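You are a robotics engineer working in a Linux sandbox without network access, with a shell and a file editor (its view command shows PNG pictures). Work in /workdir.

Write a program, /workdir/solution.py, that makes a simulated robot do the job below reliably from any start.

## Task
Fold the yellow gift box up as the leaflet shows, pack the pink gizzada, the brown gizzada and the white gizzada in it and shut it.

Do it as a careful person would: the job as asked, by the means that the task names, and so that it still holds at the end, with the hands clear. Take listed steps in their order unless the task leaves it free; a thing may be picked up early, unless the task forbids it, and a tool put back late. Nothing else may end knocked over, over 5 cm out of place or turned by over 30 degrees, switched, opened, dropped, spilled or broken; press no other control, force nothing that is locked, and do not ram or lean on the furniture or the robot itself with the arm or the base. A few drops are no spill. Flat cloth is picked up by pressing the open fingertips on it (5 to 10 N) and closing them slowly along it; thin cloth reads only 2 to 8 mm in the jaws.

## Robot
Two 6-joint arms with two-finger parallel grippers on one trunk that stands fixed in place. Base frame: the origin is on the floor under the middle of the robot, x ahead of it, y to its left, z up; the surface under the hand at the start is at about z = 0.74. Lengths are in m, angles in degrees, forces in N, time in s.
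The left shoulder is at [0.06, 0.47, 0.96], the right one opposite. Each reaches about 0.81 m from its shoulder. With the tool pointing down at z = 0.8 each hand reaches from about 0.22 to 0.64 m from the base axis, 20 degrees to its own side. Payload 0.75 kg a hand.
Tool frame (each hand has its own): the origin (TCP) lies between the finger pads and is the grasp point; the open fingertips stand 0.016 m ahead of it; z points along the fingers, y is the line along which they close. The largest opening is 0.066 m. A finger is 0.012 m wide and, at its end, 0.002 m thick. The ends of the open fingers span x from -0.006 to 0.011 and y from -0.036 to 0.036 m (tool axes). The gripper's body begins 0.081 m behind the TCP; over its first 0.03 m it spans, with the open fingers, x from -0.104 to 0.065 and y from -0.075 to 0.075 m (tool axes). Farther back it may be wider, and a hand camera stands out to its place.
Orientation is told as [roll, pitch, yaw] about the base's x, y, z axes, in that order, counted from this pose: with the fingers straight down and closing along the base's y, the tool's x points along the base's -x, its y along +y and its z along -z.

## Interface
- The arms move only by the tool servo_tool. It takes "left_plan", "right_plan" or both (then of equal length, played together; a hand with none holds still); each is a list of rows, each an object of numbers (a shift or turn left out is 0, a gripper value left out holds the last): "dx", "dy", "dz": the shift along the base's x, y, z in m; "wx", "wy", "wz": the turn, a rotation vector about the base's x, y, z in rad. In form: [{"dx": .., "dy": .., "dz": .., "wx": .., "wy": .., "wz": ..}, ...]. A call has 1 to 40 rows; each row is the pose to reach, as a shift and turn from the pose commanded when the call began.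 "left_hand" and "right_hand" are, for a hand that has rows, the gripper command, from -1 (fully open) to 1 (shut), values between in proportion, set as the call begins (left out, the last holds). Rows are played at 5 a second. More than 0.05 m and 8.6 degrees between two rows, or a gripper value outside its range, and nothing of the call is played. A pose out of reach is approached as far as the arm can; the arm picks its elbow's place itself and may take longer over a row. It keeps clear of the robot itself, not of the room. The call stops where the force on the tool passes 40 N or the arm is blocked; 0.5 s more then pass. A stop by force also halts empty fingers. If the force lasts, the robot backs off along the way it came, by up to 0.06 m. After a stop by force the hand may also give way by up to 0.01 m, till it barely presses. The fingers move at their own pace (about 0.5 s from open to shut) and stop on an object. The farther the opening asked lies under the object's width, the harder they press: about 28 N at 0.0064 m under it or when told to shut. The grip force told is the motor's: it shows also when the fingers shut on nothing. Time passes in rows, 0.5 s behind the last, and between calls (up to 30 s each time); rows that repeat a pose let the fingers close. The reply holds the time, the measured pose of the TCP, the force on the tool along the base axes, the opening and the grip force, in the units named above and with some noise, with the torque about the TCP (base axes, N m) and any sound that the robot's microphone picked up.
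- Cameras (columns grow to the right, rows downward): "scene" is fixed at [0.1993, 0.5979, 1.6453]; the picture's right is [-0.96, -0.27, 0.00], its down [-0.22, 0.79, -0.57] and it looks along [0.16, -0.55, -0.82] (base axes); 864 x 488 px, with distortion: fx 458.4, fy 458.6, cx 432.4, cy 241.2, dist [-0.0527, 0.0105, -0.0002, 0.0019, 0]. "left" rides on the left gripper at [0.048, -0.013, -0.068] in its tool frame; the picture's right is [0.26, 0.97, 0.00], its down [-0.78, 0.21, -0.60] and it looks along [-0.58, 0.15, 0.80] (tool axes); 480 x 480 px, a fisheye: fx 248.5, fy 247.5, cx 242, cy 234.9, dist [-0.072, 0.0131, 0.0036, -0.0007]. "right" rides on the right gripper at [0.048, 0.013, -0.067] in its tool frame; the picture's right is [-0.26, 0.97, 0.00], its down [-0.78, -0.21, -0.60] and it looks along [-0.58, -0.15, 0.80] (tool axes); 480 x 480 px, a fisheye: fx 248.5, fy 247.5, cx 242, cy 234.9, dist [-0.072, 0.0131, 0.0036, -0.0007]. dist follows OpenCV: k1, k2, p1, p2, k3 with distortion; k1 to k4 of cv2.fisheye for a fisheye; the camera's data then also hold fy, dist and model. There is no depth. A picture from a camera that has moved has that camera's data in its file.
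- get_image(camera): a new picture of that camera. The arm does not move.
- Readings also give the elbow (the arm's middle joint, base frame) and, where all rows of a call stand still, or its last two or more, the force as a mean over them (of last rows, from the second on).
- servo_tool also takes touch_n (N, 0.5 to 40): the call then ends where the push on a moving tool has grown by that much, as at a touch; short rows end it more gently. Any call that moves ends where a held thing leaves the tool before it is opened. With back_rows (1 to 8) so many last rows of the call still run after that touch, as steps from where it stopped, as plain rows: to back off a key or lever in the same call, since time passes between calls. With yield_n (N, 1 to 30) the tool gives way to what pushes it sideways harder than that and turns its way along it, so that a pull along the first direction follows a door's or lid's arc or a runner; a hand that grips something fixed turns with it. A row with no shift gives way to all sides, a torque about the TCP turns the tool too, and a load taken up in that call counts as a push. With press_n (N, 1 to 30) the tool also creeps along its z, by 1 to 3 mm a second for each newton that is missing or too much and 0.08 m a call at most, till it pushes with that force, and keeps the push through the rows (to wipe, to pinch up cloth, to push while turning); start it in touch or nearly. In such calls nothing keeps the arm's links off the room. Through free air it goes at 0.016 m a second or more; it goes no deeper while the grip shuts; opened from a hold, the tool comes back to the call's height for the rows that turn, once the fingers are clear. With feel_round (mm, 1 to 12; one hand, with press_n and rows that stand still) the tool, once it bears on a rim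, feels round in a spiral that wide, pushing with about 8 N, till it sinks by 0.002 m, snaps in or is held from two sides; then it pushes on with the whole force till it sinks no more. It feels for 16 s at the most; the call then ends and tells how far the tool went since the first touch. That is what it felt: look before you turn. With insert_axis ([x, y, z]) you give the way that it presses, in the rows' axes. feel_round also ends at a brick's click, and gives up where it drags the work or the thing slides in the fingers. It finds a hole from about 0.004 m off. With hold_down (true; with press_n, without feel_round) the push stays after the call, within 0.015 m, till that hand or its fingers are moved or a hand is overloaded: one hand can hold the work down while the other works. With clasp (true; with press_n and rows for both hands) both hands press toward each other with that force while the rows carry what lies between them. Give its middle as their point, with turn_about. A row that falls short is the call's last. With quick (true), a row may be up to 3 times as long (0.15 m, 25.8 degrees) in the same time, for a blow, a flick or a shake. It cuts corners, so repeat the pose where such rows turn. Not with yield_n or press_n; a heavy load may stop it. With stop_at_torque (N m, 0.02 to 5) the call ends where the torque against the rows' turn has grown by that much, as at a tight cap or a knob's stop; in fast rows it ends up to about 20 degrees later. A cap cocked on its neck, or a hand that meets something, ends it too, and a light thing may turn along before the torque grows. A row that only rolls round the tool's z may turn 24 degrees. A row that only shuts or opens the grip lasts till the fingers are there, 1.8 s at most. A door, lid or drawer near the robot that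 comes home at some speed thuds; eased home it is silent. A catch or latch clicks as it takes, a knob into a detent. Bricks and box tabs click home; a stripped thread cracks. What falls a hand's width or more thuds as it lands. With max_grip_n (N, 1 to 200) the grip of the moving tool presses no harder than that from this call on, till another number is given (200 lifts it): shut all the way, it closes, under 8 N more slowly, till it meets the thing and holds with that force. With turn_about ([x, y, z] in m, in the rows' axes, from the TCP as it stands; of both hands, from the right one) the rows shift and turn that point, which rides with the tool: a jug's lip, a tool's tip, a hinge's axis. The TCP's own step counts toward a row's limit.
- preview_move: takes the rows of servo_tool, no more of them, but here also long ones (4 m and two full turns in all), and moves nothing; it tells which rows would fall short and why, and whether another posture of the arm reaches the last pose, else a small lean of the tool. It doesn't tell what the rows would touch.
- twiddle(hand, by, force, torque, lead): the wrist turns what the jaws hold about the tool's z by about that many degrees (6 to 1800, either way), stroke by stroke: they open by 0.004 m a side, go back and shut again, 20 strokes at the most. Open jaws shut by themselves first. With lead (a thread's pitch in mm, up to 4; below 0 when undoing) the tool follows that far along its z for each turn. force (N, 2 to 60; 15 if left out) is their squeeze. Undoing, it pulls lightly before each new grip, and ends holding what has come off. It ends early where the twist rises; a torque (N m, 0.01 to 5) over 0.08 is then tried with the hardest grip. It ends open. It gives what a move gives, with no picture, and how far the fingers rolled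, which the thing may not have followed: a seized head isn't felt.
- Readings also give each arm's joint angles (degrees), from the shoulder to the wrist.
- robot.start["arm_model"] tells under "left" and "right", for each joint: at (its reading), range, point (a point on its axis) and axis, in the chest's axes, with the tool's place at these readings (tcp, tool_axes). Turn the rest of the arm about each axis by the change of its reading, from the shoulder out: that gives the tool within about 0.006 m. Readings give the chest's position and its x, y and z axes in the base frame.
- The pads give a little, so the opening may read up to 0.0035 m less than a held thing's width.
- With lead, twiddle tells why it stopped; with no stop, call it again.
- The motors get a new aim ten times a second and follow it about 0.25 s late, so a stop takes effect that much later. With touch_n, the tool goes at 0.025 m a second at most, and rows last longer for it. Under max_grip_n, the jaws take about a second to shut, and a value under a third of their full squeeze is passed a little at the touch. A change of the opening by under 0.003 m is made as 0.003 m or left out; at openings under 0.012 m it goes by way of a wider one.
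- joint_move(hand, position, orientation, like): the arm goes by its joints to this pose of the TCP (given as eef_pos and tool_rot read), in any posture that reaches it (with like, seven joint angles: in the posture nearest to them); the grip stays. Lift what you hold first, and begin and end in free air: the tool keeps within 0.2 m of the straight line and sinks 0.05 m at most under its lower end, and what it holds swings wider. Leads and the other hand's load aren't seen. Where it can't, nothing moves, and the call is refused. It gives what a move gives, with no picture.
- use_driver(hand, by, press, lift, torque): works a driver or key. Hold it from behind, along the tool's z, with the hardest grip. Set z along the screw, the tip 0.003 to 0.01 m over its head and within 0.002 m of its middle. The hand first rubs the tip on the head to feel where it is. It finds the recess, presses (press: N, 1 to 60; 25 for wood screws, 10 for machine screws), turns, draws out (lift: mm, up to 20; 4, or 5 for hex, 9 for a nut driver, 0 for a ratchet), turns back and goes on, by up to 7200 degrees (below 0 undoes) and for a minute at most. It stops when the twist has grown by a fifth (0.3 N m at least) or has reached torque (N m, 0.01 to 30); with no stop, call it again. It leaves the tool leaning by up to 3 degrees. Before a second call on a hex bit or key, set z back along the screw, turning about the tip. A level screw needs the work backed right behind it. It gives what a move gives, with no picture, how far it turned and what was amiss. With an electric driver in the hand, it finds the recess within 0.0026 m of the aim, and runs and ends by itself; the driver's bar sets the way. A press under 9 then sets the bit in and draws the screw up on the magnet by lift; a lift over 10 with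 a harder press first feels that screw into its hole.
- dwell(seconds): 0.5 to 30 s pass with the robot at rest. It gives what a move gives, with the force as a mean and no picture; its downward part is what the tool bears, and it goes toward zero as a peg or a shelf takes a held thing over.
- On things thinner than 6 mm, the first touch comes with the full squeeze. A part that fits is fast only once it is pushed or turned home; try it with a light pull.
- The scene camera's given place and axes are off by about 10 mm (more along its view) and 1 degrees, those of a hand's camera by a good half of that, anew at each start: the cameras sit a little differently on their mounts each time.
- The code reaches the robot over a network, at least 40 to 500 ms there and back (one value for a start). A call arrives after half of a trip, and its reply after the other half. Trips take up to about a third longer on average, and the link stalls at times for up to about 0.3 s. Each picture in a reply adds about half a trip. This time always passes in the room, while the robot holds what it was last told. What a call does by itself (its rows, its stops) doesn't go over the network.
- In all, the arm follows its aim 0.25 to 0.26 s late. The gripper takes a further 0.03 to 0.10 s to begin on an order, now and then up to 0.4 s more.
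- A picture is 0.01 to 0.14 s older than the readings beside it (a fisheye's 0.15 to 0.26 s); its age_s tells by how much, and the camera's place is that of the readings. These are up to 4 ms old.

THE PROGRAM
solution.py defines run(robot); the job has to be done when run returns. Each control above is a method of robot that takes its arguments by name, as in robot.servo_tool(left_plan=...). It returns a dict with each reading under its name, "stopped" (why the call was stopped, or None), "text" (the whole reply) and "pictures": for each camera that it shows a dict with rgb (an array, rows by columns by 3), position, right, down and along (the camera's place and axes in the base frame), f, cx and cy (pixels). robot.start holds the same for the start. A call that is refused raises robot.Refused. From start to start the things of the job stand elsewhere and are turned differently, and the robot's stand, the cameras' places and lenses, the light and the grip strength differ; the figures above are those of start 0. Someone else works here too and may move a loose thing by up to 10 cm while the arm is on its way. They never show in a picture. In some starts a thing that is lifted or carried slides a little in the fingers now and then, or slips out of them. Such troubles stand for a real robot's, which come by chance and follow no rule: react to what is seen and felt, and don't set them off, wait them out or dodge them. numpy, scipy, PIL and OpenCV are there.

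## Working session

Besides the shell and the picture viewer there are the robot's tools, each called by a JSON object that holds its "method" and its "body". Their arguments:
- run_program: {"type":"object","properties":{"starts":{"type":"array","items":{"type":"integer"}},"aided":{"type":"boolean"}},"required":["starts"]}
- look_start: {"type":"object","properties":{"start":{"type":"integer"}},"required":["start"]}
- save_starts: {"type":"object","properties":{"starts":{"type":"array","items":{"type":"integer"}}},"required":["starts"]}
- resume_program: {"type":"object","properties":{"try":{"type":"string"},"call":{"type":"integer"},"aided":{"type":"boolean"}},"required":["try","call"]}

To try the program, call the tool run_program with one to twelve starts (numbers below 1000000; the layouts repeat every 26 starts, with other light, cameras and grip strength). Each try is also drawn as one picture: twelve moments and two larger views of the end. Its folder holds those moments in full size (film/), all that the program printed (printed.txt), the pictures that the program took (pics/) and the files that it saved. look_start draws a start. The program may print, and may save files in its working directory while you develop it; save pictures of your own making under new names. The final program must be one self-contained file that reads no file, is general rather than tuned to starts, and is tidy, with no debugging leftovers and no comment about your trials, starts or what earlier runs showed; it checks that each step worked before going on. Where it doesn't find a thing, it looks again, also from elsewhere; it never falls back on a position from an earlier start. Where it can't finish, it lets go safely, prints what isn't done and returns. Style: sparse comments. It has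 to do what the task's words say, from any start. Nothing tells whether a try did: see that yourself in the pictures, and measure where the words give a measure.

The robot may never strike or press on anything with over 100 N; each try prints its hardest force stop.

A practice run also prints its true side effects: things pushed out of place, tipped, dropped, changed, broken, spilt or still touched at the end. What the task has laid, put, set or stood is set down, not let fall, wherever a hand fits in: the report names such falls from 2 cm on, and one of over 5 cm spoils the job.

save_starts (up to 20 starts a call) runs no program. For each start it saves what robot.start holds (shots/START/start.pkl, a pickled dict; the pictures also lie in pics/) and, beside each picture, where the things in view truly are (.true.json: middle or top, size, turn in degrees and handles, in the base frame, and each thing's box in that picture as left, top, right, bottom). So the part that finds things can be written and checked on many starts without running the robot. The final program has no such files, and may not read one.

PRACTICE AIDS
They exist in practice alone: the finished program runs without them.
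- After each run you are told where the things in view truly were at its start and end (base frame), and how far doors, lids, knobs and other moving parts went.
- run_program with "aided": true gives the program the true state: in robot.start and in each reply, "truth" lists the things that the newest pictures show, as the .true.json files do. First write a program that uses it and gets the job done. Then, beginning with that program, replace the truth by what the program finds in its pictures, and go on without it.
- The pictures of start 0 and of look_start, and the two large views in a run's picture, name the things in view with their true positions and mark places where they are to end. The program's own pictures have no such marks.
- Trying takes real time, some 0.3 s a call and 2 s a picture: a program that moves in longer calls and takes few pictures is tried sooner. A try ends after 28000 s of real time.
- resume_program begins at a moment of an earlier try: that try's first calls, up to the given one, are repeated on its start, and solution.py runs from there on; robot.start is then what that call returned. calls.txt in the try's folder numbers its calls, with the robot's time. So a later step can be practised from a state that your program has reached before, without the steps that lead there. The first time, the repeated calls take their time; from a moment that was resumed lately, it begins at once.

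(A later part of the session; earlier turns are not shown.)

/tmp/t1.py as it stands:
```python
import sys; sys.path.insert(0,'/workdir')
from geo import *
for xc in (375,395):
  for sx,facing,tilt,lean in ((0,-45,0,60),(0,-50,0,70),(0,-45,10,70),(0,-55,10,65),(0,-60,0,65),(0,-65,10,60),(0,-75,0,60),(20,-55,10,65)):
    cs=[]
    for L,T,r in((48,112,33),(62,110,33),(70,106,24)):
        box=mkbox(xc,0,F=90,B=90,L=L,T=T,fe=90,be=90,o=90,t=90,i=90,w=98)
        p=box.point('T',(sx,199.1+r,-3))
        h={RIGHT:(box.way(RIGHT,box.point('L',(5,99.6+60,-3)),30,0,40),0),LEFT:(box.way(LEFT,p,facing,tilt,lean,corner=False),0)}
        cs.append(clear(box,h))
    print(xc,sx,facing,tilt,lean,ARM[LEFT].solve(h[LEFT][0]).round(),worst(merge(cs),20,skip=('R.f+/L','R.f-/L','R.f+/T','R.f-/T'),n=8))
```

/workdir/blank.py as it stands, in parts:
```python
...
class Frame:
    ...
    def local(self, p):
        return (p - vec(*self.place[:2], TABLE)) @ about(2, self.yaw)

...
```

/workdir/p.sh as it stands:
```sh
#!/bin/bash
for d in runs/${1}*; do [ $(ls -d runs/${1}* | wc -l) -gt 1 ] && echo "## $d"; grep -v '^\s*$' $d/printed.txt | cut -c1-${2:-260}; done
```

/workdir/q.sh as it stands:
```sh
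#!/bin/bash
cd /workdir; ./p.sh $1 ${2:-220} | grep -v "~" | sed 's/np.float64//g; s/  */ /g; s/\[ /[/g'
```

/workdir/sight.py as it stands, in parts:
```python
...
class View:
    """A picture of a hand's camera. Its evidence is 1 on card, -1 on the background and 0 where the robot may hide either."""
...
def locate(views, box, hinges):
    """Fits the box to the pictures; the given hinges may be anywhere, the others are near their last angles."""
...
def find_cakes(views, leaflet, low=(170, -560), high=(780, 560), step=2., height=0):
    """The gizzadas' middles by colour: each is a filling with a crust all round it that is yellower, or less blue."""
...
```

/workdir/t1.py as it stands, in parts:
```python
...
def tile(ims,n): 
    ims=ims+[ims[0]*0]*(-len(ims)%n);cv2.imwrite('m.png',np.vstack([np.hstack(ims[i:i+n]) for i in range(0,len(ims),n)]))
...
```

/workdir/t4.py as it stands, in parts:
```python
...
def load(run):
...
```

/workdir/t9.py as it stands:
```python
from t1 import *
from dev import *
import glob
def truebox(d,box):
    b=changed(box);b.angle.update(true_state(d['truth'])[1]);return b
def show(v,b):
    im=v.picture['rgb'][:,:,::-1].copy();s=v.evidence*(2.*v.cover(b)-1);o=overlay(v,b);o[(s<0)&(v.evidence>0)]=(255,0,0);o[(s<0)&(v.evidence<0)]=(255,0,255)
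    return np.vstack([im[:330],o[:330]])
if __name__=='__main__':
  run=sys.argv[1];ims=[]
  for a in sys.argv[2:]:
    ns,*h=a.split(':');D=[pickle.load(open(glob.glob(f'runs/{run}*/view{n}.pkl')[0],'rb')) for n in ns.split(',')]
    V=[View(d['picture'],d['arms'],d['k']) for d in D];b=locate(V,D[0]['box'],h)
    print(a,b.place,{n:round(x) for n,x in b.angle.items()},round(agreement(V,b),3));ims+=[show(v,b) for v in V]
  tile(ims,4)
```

{"method": "resume_program", "body": {"try": "runs/065_start22", "call": 345, "aided": true}}

```text
start 22: the program ran to its end; ended at 897 s after 186 calls; force stops 0; side effects: none; picture: runs/066_start22/film.png
truly, at the start (base frame, m): yellow gift box middle [0.337, -0.035, 0.741], turned -88.0 degrees; pink gizzada middle [0.285, 0.345, 0.749], turned -114.0 degrees; yellow gift box inside top [0.341, -0.035, 0.743], turned -88.0 degrees; brown gizzada middle [0.434, 0.212, 0.749], turned -131.0 degrees; white gizzada middle [0.42, -0.29, 0.749], turned 139.0 degrees; yellow gift box right outer wall middle [0.341, -0.167, 0.741], turned to -0.0 degrees (shut 90.0, open 0.0); yellow gift box right front ear middle [0.267, -0.165, 0.741], turned to -0.0 degrees (shut 90.0, open 0.0); yellow gift box right wall top middle [0.342, -0.195, 0.741], turned to 0.0 degrees (shut 90.0, open 0.0); yellow gift box left inner wall middle [0.33, 0.151, 0.741], turned to 0.0 degrees (shut 90.0, open 0.0); yellow gift box right inner wall middle [0.343, -0.221, 0.741], turned to 0.0 degrees (shut 90.0, open 0.0); yellow gift box left wall top middle [0.331, 0.125, 0.741], turned to 0.0 degrees (shut 90.0, open 0.0); yellow gift box right back ear middle [0.415, -0.159, 0.741], turned to 0.0 degrees (shut 90.0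, open 0.0); yellow gift box front wall middle [0.261, -0.038, 0.741], turned to 0.0 degrees (shut 90.0, open 0.0); yellow gift box left back ear middle [0.406, 0.095, 0.741], turned to 0.0 degrees (shut 90.0, open 0.0); yellow gift box left outer wall middle [0.332, 0.098, 0.741], turned to -0.0 degrees (shut 90.0, open 0.0); yellow gift box back wall middle [0.412, -0.032, 0.741], turned to -0.0 degrees (shut 90.0, open 0.0)
truly, at the end (base frame, m): yellow gift box left wall top middle [0.399, 0.117, 0.79], turned to 79.6 degrees (shut 90.0, open 0.0); yellow gift box right wall top middle [0.395, -0.094, 0.79], turned to 79.7 degrees (shut 90.0, open 0.0); yellow gift box left lid wing middle [0.399, 0.107, 0.77], turned to 95.8 degrees (shut 90.0, open 0.0); yellow gift box right lid wing middle [0.395, -0.084, 0.77], turned to 96.3 degrees (shut 90.0, open 0.0); yellow gift box left inner wall middle [0.399, 0.113, 0.768], turned to 99.4 degrees (shut 90.0, open 0.0); yellow gift box left outer wall middle [0.399, 0.12, 0.766], turned to 89.5 degrees (shut 90.0, open 0.0); yellow gift box right inner wall middle [0.395, -0.09, 0.767], turned to 99.3 degrees (shut 90.0, open 0.0); yellow gift box right outer wall middle [0.395, -0.097, 0.766], turned to 89.5 degrees (shut 90.0, open 0.0); yellow gift box lid middle [0.397, 0.012, 0.787], turned to 91.1 degrees (shut 90.0, open 0.0); yellow gift box back wall middle [0.448, 0.011, 0.766], turned to 91.5 degrees (shut 90.0, open 0.0); yellow gift box front wall middle [0.345, 0.012, 0.765], turned to 89.0 degrees (shut 90.0, open 0.0); gift box leaflet middle [0.734, 0.062, 0.873], turned -91.0 degrees
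truly, parts that move: yellow gift box right outer wall turns from 90 (shut) to 0 (open) degrees: -0 at the start, -1.8 to 90.7 on the way, 89.5 at the end; yellow gift box right front ear turns from 90 (shut) to 0 (open) degrees: -0 at the start, -35.7 to 172 on the way, 89.4 at the end; yellow gift box right wall top turns from 90 (shut) to 0 (open) degrees: 0 at the start, 0 to 99.1 on the way, 79.7 at the end; yellow gift box left inner wall turns from 90 (shut) to 0 (open) degrees: 0 at the start, 0 to 107.2 on the way, 99.4 at the end; yellow gift box right inner wall turns from 90 (shut) to 0 (open) degrees: 0 at the start, 0 to 106.4 on the way, 99.3 at the end; yellow gift box left wall top turns from 90 (shut) to 0 (open) degrees: 0 at the start, 0 to 98.1 on the way, 79.6 at the end; yellow gift box right back ear turns from 90 (shut) to 0 (open) degrees: 0 at the start, -27.3 to 172 on the way, 89.5 at the end; yellow gift box front wall turns from 90 (shut) to 0 (open) degrees: 0 at the start, 0 to 92.8 on the way, 89 at the end
```

```bash
cd /workdir; ./q.sh 066 | tail -n +15
```

```text
 !! None ['heard: click']
361 down | r [106 -7 14] e[1 -2 -2] w9 g6 | box d[9. 2.] -1.2 ri=100 rt=80
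363 open | r [105 -5 11] e[0 0 -1] w44 g0 | box d[8.9 2. ] -1.2 L=-1
364 free | r [106 -6 75] e[1 -1 -2] w44 g0 | box d[8.9 2. ] -1.2 
 agreement 0.946
368 looked | r [141 22 206] e[3 1 -2] w66 g0 | box d[8.3 1.2] -1.3 lbe=89 ro=89
 seen [396.8 -10.5 -90.9] lfe=101/89 lbe=98/89 lt=90/80 li=90/100 ro=85/89
== done j.roll_side(RIGHT),j.park([RIGHT]),j.look("ro"),need(j.box.angle["ro"]>78) call 368 t 624.4
369 placed | l [-35 -54 19] e[2 -2 0] w2 g34 | box d[10.5 -0.2] -1.6 
 agreement 0.946
372 looked | r [138 25 208] e[1 2 0] w66 g0 | box d[8.3 1.7] -1.1 
 seen [393.2 17.9 -90.5] lfe=101/89 lbe=98/89 lt=90/80 li=90/100 ro=85/89
 agreement 0.936
380 looked | l [-139 17 208] e[0 -1 0] w66 g0 | r [140 23 207] e[0 1 -1] w66 g0 | box d[9.3 1.3] -1.1 
 seen [393.2 18.4 -90.9] lt=90/80 li=90/100 ro=85/90
== done j.clamp(LEFT,j.station,20),j.unclamp(),j.look() call 380 t 637.3
 cake pink 0.099 [275.7 353.2 755.5] [243. 149. 179.] -0.19 next 0.0
384 round | l [-334 -125 5] e[-2 -2 -2] w66 g0 | box d[9.4 1.3] -1.1 
385 gripped | l [-331 -123 6] e[1 0 -1] w43 g10 | pink [-324.9 -114.2 9. ] | box d[9.4 1.3] -1.1 
386 lifted | l [-332 -124 29] e[1 -2 -1] w43 g5 | pink [-324.8 -116.2 31. ] | box d[9.4 1.3] -1.1 
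390 down | l [-46 2 9] e[-2 -1 0] w43 g5 | pink [-37.7 5.3 12. ] | box d[9.3 1.4] -1.1 
392 set | l [-45 4 44] e[-1 1 1] w58 g0 | pink [-37.7 6.3 12. ] | box d[9.3 1.3] -1.1 
== done j.leave(j.pack("pink",-44),-44) call 393 t 663.7
 cake brown 0.057 [447. 337. 755.5] [159. 112. 85.] 0.01 next 0.0
397 round | l [-319 49 7] e[0 0 0] w66 g0 | box d[9.4 1.3] -1.0 
398 gripped | l [-318 50 8] e[2 2 1] w46 g2 | brown [-307.6 59.1 9. ] | box d[9.4 1.3] -1.0 
399 lifted | l [-319 51 32] e[1 2 2] w46 g3 | brown [-308.6 59.1 33. ] | box d[9.4 1.3] -1.0 
403 down | l [45 3 10] e[1 0 1] w46 g2 | brown [53.3 4.7 12. ] | box d[9.4 1.4] -1.1 
405 set | l [45 2 44] e[1 -1 1] w58 g0 | box d[9.3 1.4] -1.1 
411 spread | l [-1 3 10] e[-1 0 -1] w51 g0 | pink [-47.7 7.1 12. ] | brown [65.3 7.9 12. ] | box d[9.3 1.4] -1.0 
== done j.spread(j.pack("brown",44)),j.leave(LEFT,0),j.park([LEFT]) call 413 t 695.7
 cake white 0.024 [504. -410. 755.5] [200. 194. 189.] 0.0 next 0.014
 cake pink 0.1 [398. 74. 755.5] [233. 169. 205.] -0.18 next 0.0
 cake brown 0.069 [400. -34. 755.5] [174. 128. 109.] -0.01 next 0.049
 cake white 0.045 [502. -412. 755.5] [205. 198. 191.] 0.01 next 0.016
 cake white 0.049 [502.1 -413.7 755.5] [204. 195. 185.] 0.01 next 0.01
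428 round | l [-285 -69 231] e[2 -1 0] w66 g0 | r [432 116 6] e[2 1 -1] w66 g0 | pink [-49.7 7.1 12. ] | white [440.8 108.7 9. ] | box d[9.3 1.3] -1.0 
429 gripped | r [431 117 8] e[1 2 1] w43 g7 | white [439.7 109.7 9. ] | box d[9.3 1.3] -1.0 
430 lifted | r [432 115 29] e[2 0 -1] w42 g5 | white [440.8 106.7 30. ] | box d[9.3 1.3] -1.0 
434 down | r [0 5 10] e[0 2 1] w42 g4 | white [9.3 4. 12. ] | box d[9.3 1.4] -1.0 
436 set | r [0 4 45] e[0 1 2] w58 g0 | pink [-50.7 7.1 12. ] | brown [70.3 6.9 12. ] | box d[9.2 1.4] -1.0 
 agreement 0.937
441 looked | l [-139 17 209] e[1 0 2] w66 g0 | r [140 21 209] e[1 -1 1] w66 g0 | box d[9.1 1.3] -1.0 
 seen [393.3 18.2 -90.9] L=0/-0 T=0/0 lbe=98/89 lt=90/80 li=90/100 ro=86/90
== done j.leave(j.pack("white",0),0),j.look("L","T") call 441 t 738.6
444 steadied | l [-80 55 111] e[0 2 1] w2 g33 | pink [-51. 9.9 12. ] | brown [70.1 8.7 12. ] | white [8.1 6.8 12. ] | box d[8.7 3.9] -1.7 
446 on | r [30 56 191] e[0 1 -1] w0 g24 | pink [-51. 10.9 12. ] | white [9.1 6.8 12. ] | box d[9.1 4.2] -1.7 
447 tuck 8 | l [-80 56 111] e[0 3 1] w2 g33 | r [31 48 190] e[1 -2 -1] w0 g25 | pink [-51. 11.9 12. ] | white [8.1 7.8 12. ] | box d[8.7 5. ] -2.1 L=2 T=7
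448 tuck 16 | r [30 43 190] e[0 -1 -1] w0 g25 | pink [-51. 12.9 12. ] | brown [70. 9.7 12. ] | white [8. 8.8 12. ] | box d[8.6 5.9] -2.5 T=12
449 tuck 30 | r [31 38 189] e[1 4 3] w0 g25 | pink [-51. 13.9 12. ] | box d[8.6 6.5] -3.1 B=90 L=4 T=13
450 tuck 50 | r [32 31 187] e[2 9 10] w0 g24 | pink [-51.1 14.9 12. ] | white [8. 9.8 12. ] | box d[8.6 6.9] -3.2 T=21
451 tuck 70 | r [31 22 180] e[1 5 15] w0 g24 | pink [-51.1 14.9 13. ] | brown [70. 9.7 13. ] | white [8. 9.8 13. ] | box d[8.7 6.9] -3.2 tilt 1 T=41
452 tuck 95 | r [32 16 143] e[2 0 -5] w0 g25 | pink [-50.1 16.9 13. ] | brown [70.9 16.8 13. ] | white [10. 13.8 13. ] | box d[10.2 11.2] -1.0 tilt 1 T=99
453 tuck 115 | r [32 19 132] e[2 1 -5] w0 g25 | pink [-50.1 16.9 12. ] | brown [71.9 16.8 12. ] | white [10. 13.8 12. ] | box d[10.4 11.5] -0.8 L=1 T=117
454 tuck 138 | r [31 27 124] e[1 1 -3] w0 g24 | pink [-49.1 15.9 12. ] | brown [72.9 21.8 12. ] | white [10.9 15.8 12. ] | box d[11.7 13.3] 1.8 T=131
455 tuck 138 | box d[11.7 13.6] 1.9 
456 dwell | box d[11.7 13.5] 2.0 B=91 T=133
459 free | l [-171 52 133] e[-1 -1 -1] w30 g0 | r [30 14 189] e[0 -2 1] w0 g24 | pink [-50. 13.9 12. ] | brown [71. 14.8 12. ] | white [10. 11.8 12. ] | box d[10. 9.3] -0.5 T=78
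 agreement 0.947
463 looked | l [-141 11 209] e[0 0 1] w66 g0 | r [139 14 209] e[1 2 1] w65 g0 | box d[8.8 1.2] -1.0 
 seen [401.3 16.8 -90.4] L=2/0 T=77/78 lbe=98/89 lt=90/80 li=90/99 ro=86/90
== done j.fold_tuck(RIGHT),j.look("L","T") call 463 t 776.7
465 pinned | r [-28 43 150] e[2 -3 -1] w0 g26 | white [7.8 3.7 12. ] | box d[8.8 1.2] -0.9 T=93
467 behind | l [-124 64 97] e[-1 1 -1] w0 g26 | box d[8.8 1.2] -0.9 
468 sweep | l [-123 67 97] e[-1 2 0] w50 g0 | white [8.8 3.7 12. ] | box d[8.9 1. ] -0.8 lw=23
469 sweep | l [-121 61 97] e[-7 7 0] w49 g0 | box d[8.9 1. ] -0.7 lw=36
470 sweep | l [-108 54 97] e[-6 5 0] w50 g0 | box d[8.9 1. ] -0.7 lw=72
471 sweep | l [-90 50 97] e[-1 2 0] w50 g0 | box d[8.9 1. ] -0.7 lw=116
472 sweep | l [-81 57 97] e[-3 5 0] w50 g0 | box d[8.9 1. ] -0.8 lw=142
473 pinched | l [-74 47 95] e[1 -2 -2] w6 g7 | box d[8.9 1. ] -0.7 lw=172
474 dwell | box d[8.9 1. ] -0.7 
475 open | l [-76 34 96] e[-1 1 -1] w66 g0 | box d[8.9 1. ] -0.7 lw=96
477 free | l [-177 33 96] e[0 0 -1] w66 g0 | r [-30 45 173] e[0 -1 -3] w0 g26 | pink [-52.2 6.3 12. ] | brown [69.8 7.1 12. ] | white [7.8 3.7 12. ] | box d[8. 1.4] -0.8 T=78
 agreement 0.943
483 looked | l [-139 21 207] e[0 1 -1] w66 g0 | r [141 23 208] e[1 3 0] w66 g0 | box d[8.6 1.2] -1.0 
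 seen [401.8 17.2 -90. ] lbe=98/89 lw=95/96 lt=90/80 li=90/99 ro=86/90
== done j.fold_wing(LEFT),j.park([RIGHT],175),j.park([LEFT],0),j.look("lw") call 483 t 811.4
485 pinned | l [32 43 150] e[2 -3 0] w0 g26 | box d[8.6 0.9] -1.0 T=94
487 behind | r [124 63 97] e[1 1 0] w0 g26 | box d[8.5 0.9] -1.0 
488 sweep | r [123 66 98] e[1 2 1] w50 g0 | box d[8.4 1. ] -1.0 rw=28
489 sweep | r [119 60 97] e[5 6 0] w49 g0 | box d[8.4 1. ] -1.0 rw=44
490 sweep | r [107 53 97] e[5 4 0] w50 g0 | pink [-51.8 7.2 12. ] | box d[8.4 0.9] -1.0 rw=75
491 sweep | r [91 50 96] e[3 2 -1] w50 g1 | box d[8.5 0.9] -1.0 rw=109
492 sweep | r [82 56 96] e[3 4 -1] w50 g1 | box d[8.5 0.9] -1.0 rw=134
493 pinched | r [75 48 95] e[0 0 -2] w6 g28 | brown [69.2 6.3 12. ] | box d[8.3 0.9] -1.1 rw=172
494 dwell | box d[8.3 0.9] -1.1 
495 open | r [76 34 95] e[1 1 -2] w66 g0 | box d[8.4 0.8] -1.1 rw=97
497 free | l [31 45 174] e[1 -1 -1] w0 g26 | r [179 34 96] e[2 1 -1] w66 g0 | box d[8.4 0.9] -1.2 T=78
 agreement 0.95
503 looked | l [-140 19 207] e[0 0 -1] w66 g0 | r [142 22 206] e[2 2 -1] w66 g0 | box d[8.7 1. ] -1.1 
 seen [401.7 17.6 -90.1] lbe=98/89 lo=86/90 lt=90/80 li=90/99 rw=93/96 ro=85/90
== done j.fold_wing(RIGHT),j.park([LEFT],175),j.park([RIGHT],0),j.look("rw") call 503 t 845.1
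505 on | l [-53 47 150] e[2 -2 0] w0 g26 | box d[8.6 0.9] -1.2 T=94
506 lid 46 | l [-53 -21 123] e[2 -1 2] w0 g26 | box d[8.6 0.9] -1.2 L=42 T=79
508 pressed | r [1 7 95] e[0 0 0] w0 g25 | box d[8.6 0.9] -1.2 L=45
509 handed | l [-98 -46 149] e[2 -1 -1] w0 g26 | brown [69.6 5.4 12. ] | box d[8.6 0.8] -1.2 
511 before | l [-1 -51 105] e[-1 0 0] w0 g25 | box d[8.6 0.8] -1.2 L=47
512 lid 48 | l [2 -43 94] e[2 0 1] w0 g26 | box d[8.6 0.8] -1.2 T=99
513 lid 50 | l [2 -38 88] e[2 -1 2] w0 g26 | r [1 6 91] e[0 1 -2] w0 g25 | pink [-51.4 9.2 12. ] | brown [70.6 9.4 12. ] | white [8.6 6.3 12. ] | box d[8.7 3.9] -0.8 L=50 T=107
514 lid 55 | l [-1 -38 77] e[-1 1 -1] w0 g26 | r [2 6 93] e[1 4 3] w0 g25 | pink [-50.4 9.2 12. ] | brown [71.6 8.4 12. ] | box d[8.9 4.2] -0.9 T=115
515 lid 60 | l [-1 -39 73] e[-1 3 2] w0 g26 | r [2 3 89] e[1 4 4] w0 g25 | box d[9. 4.2] -1.0 L=54 T=117
516 lid 65 | l [-3 -41 66] e[-3 2 -2] w0 g25 | r [3 0 86] e[2 4 5] w0 g26 | box d[9.3 4. ] -1.3 L=58
517 lid 70 | l [-3 -43 62] e[-3 1 -2] w0 g26 | r [2 -4 78] e[1 3 3] w0 g25 | box d[9.4 3.9] -1.3 L=66
518 lid 73 | l [1 -50 57] e[1 -5 -2] w0 g26 | r [2 -8 66] e[1 -1 -6] w0 g25 | box d[9.5 4. ] -1.4 L=78 T=103
519 alone | l [-59 -67 101] e[1 -2 -2] w0 g26 | pink [-54.4 2.2 12. ] | brown [67.6 1.4 12. ] | white [4.6 -0.7 12. ] | box d[5.4 -3. ] -0.9 L=81 T=98
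521 lid 80 | l [-183 -45 101] e[1 0 0] w0 g26 | r [-1 -19 59] e[-2 -10 -6] w0 g25 | pink [-54.4 1.2 12. ] | white [4.6 -1.7 12. ] | box d[5.5 -3.6] -1.0 L=84 T=95
522 lid 86 | r [-1 -21 52] e[-2 -10 -7] w0 g25 | pink [-53.4 0.2 12. ] | brown [67.6 0.4 12. ] | white [5.6 -2.7 12. ] | box d[6.2 -4.6] -1.0 L=91 T=88
523 lid 91 | r [0 -20 52] e[-1 -10 -2] w0 g25 | box d[6.2 -4.6] -1.0 
524 lid 91 | box d[6.2 -4.6] -1.0 
525 press | box d[6.2 -4.6] -1.0 
526 lifted | r [-2 -15 74] e[-3 -4 -1] w0 g26 | pink [-53.4 1.2 12. ] | box d[6.1 -4.7] -1.0 
527 free | r [2 -9 135] e[1 1 0] w0 g25 | box d[5.9 -4.6] -0.9 
 agreement 0.964
531 looked | l [-136 26 209] e[1 1 2] w65 g0 | r [145 27 207] e[2 1 -1] w66 g0 | box d[8.8 0.5] -1.0 F=88
 seen [396.6 20.4 -90.1] L=88/91 lfe=101/89 lbe=98/90 lt=90/80 li=90/99 rw=93/96 ro=86/90
== done j.shut(RIGHT),j.look("L") call 531 t 896.6
```

View /workdir/runs/066_start22/film.png

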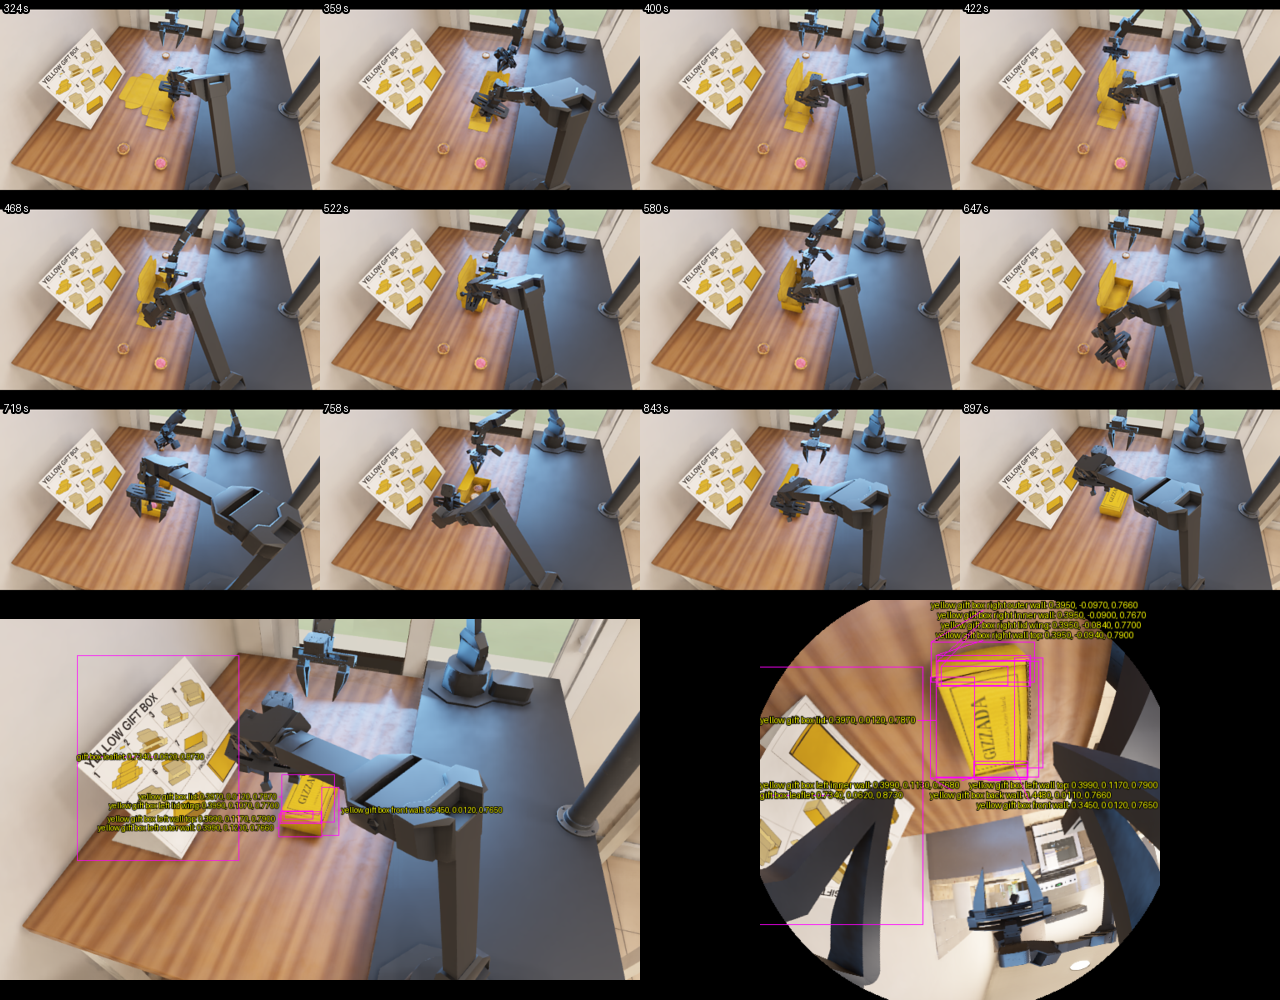

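```bash
cd /workdir && ls runs | tail -5 && cat solution.py
```

```text
062_start8
063_start22
064_start22
065_start22
066_start22
import sys; sys.path.insert(0,'/workdir')
from dev import *
S=['j.prepare(),j.note()','j.make_room()','j.square_up()',
'j.lift_front(),j.look("F"),need(j.box.angle["F"]>4)',
'j.fold_front(),j.look("F","lfe","rfe"),need(j.box.angle["F"]>75)',
'j.clamp(LEFT,j.bench,-20,10)','j.fold_back(),j.look("B","L","rw","lbe","rbe"),need(j.box.angle["B"]>75)',
'j.clamp(LEFT,j.station,-10)','j.fold_ears(RIGHT),j.look("rfe","rbe")',
'j.clamp(RIGHT,j.station,-10)','j.fold_ears(LEFT),j.look("lfe","lbe")',
'j.raise_side(LEFT),j.look("lo","lt","li"),need(j.box.angle["lo"]>25)','j.roll_side(LEFT),j.park([LEFT]),j.look("lo"),need(j.box.angle["lo"]>78)',
'j.clamp(LEFT,j.station,-10)',
'j.raise_side(RIGHT),j.look("ro","rt","ri"),need(j.box.angle["ro"]>25)','j.roll_side(RIGHT),j.park([RIGHT]),j.look("ro"),need(j.box.angle["ro"]>78)',
'j.clamp(LEFT,j.station,20),j.unclamp(),j.look()',
'j.leave(j.pack("pink",-44),-44)','j.spread(j.pack("brown",44)),j.leave(LEFT,0),j.park([LEFT])','j.leave(j.pack("white",0),0),j.look("L","T")',
'j.fold_tuck(RIGHT),j.look("L","T")','j.fold_wing(LEFT),j.park([RIGHT],175),j.park([LEFT],0),j.look("lw")','j.fold_wing(RIGHT),j.park([LEFT],175),j.park([RIGHT],0),j.look("rw")',
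'j.shut(RIGHT),j.look("L")']
def run(robot):
    if robot is None:
        return dry(['j.__dict__.update(bench=352,station=395,cakes=dict(pink=vec(450,335),brown=vec(360,345),white=vec(450,-345)),leaflet=np.linspace((620,-200),(620,200),40)),setattr(j.box,"place",vec(352,0,-90)),j.stand_by(NAME),j.look()']+[s.split(',need')[0] for s in S[3:]],None)
    drive(robot,S[15:],('065_start22',345),cls=Dev)
```

```bash
cd /workdir && for r in 063 065 066; do ./q.sh $r 400 | grep -o "^[0-9]* [a-z]*\| white \[[^]]*\]" | grep -B1 white | tr '\n' ' ' | cut -c1-700; echo; done; sed -n '410,422p' runs/066_start22/calls.txt | cut -c1-200; ls runs/066_start22 | grep -v view
```

```text
106   white [266.3 68.9 9. ] -- 121 gripped  white [268.4 69.8 9. ] 122 lifted  white [265.3 69. 32. ] 124 down  white [331.5 88.3 10. ] 126 set  white [331.5 88.3 9. ] 

208 looked  white [336.6 88.4 9. ] 

347 upright  white [343.2 52.5 9. ] -- 428 round  white [440.8 108.7 9. ] 429 gripped  white [439.7 109.7 9. ] 430 lifted  white [440.8 106.7 30. ] 434 down  white [9.3 4. 12. ] -- 444 steadied  white [8.1 6.8 12. ] 446 on  white [9.1 6.8 12. ] 447 tuck  white [8.1 7.8 12. ] 448 tuck  white [8. 8.8 12. ] -- 450 tuck  white [8. 9.8 12. ] 451 tuck  white [8. 9.8 13. ] 452 tuck  white [10. 13.8 13. ] 453 tuck  white [10. 13.8 12. ] 454 tuck  white [10.9 15.8 12. ] -- 459 free  white [10. 11.8 12. ] -- 465 pinned  white [7.8 3.7 12. ] -- 468 sweep  white [8.8 3.7 12. ] -- 477 free  white [7.8 3.7 12. ] -- 513 lid  white [8.6 6.3 12. ] -- 519 alone  white [4.6 -0.7 12. ] 521 lid  white [4.6 -1.7 

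410 687.9 s servo_tool
411 689.0 s servo_tool
412 692.0 s servo_tool
413 695.7 s servo_tool
414 698.9 s servo_tool
415 699.7 s servo_tool
416 699.8 s get_image
417 704.3 s servo_tool
418 705.1 s servo_tool
419 705.2 s get_image
420 705.3 s get_image
421 709.0 s servo_tool
422 709.9 s servo_tool
calls.txt
film
film.png
hist.pkl
pics
printed.txt
solution.py
```

```bash
cd /workdir && cat > t10.py <<'E'
from t9 import *
run=sys.argv[1];ims=[]
for a in sys.argv[2:]:
    D=[pickle.load(open(glob.glob(f'runs/{run}*/view{n}.pkl')[0],'rb')) for n in a.split(',')]
    V=[View(d['picture'],d['arms'],d['k']) for d in D];b=locate(V,D[0]['box'],'LT')
    C=find_cakes(V,[(900,0)],b.place[:2]-(60,105),b.place[:2]+(60,105),1.5,CARD)
    print(a,{n:b.local(np.r_[c,0])[:2] for n,c in C.items()},b.angle['L'],b.angle['T']);ims+=[show(v,b) for v in V]
tile(ims,4)
E
python3 t10.py 066 379,380 440,441 462,463 502,503 530,531 | sed 's/np.float64//g'
```

```text
379,380 {} 0.06478036350448496 0.46395214045638977
   cake pink 0.099 [399.3  78.2 758.5] [219. 136. 162.] -0.19 next 0.0
   cake brown 0.068 [397.8 -43.3 758.5] [171. 123. 106.] -0.03 next 0.036
   cake white 0.054 [396.3  18.2 758.5] [233. 224. 210.] 0.03 next 0.0
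440,441 {'pink': array([-60.4,   4.4]), 'brown': array([62.1,  5.3]), 'white': array([0.1, 2.3])} 0.1940296733415787 0.39517375528705667
   cake pink 0.099 [405.8  76.8 758.5] [203. 123. 148.] -0.19 next 0.0
   cake brown 0.069 [405.8 -44.7 758.5] [157. 113.  99.] -0.03 next 0.042
   cake white 0.054 [404.3  16.8 758.5] [220. 213. 200.] 0.03 next 0.0
462,463 {'pink': array([-60.4,   3.7]), 'brown': array([61.8,  5.8]), 'white': array([0. , 2.1])} 2.0229400102329382 77.41732400757591
   cake pink 0.099 [406.2  77.6 758.5] [200. 120. 144.] -0.19 next 0.0
   cake brown 0.081 [404.7 -43.9 758.5] [155. 113. 101.] -0.03 next 0.046
   cake white 0.052 [394.2  16.1 758.5] [217. 207. 192.] 0.03 next 0.0
502,503 {'pink': array([-61. ,   3.9]), 'brown': array([62.4,  2.8]), 'white': array([ 0. , -5.3])} 2.4486318044739477 77.85560821117274
530,531 {} 87.75198738956158 77.87127943232603
```

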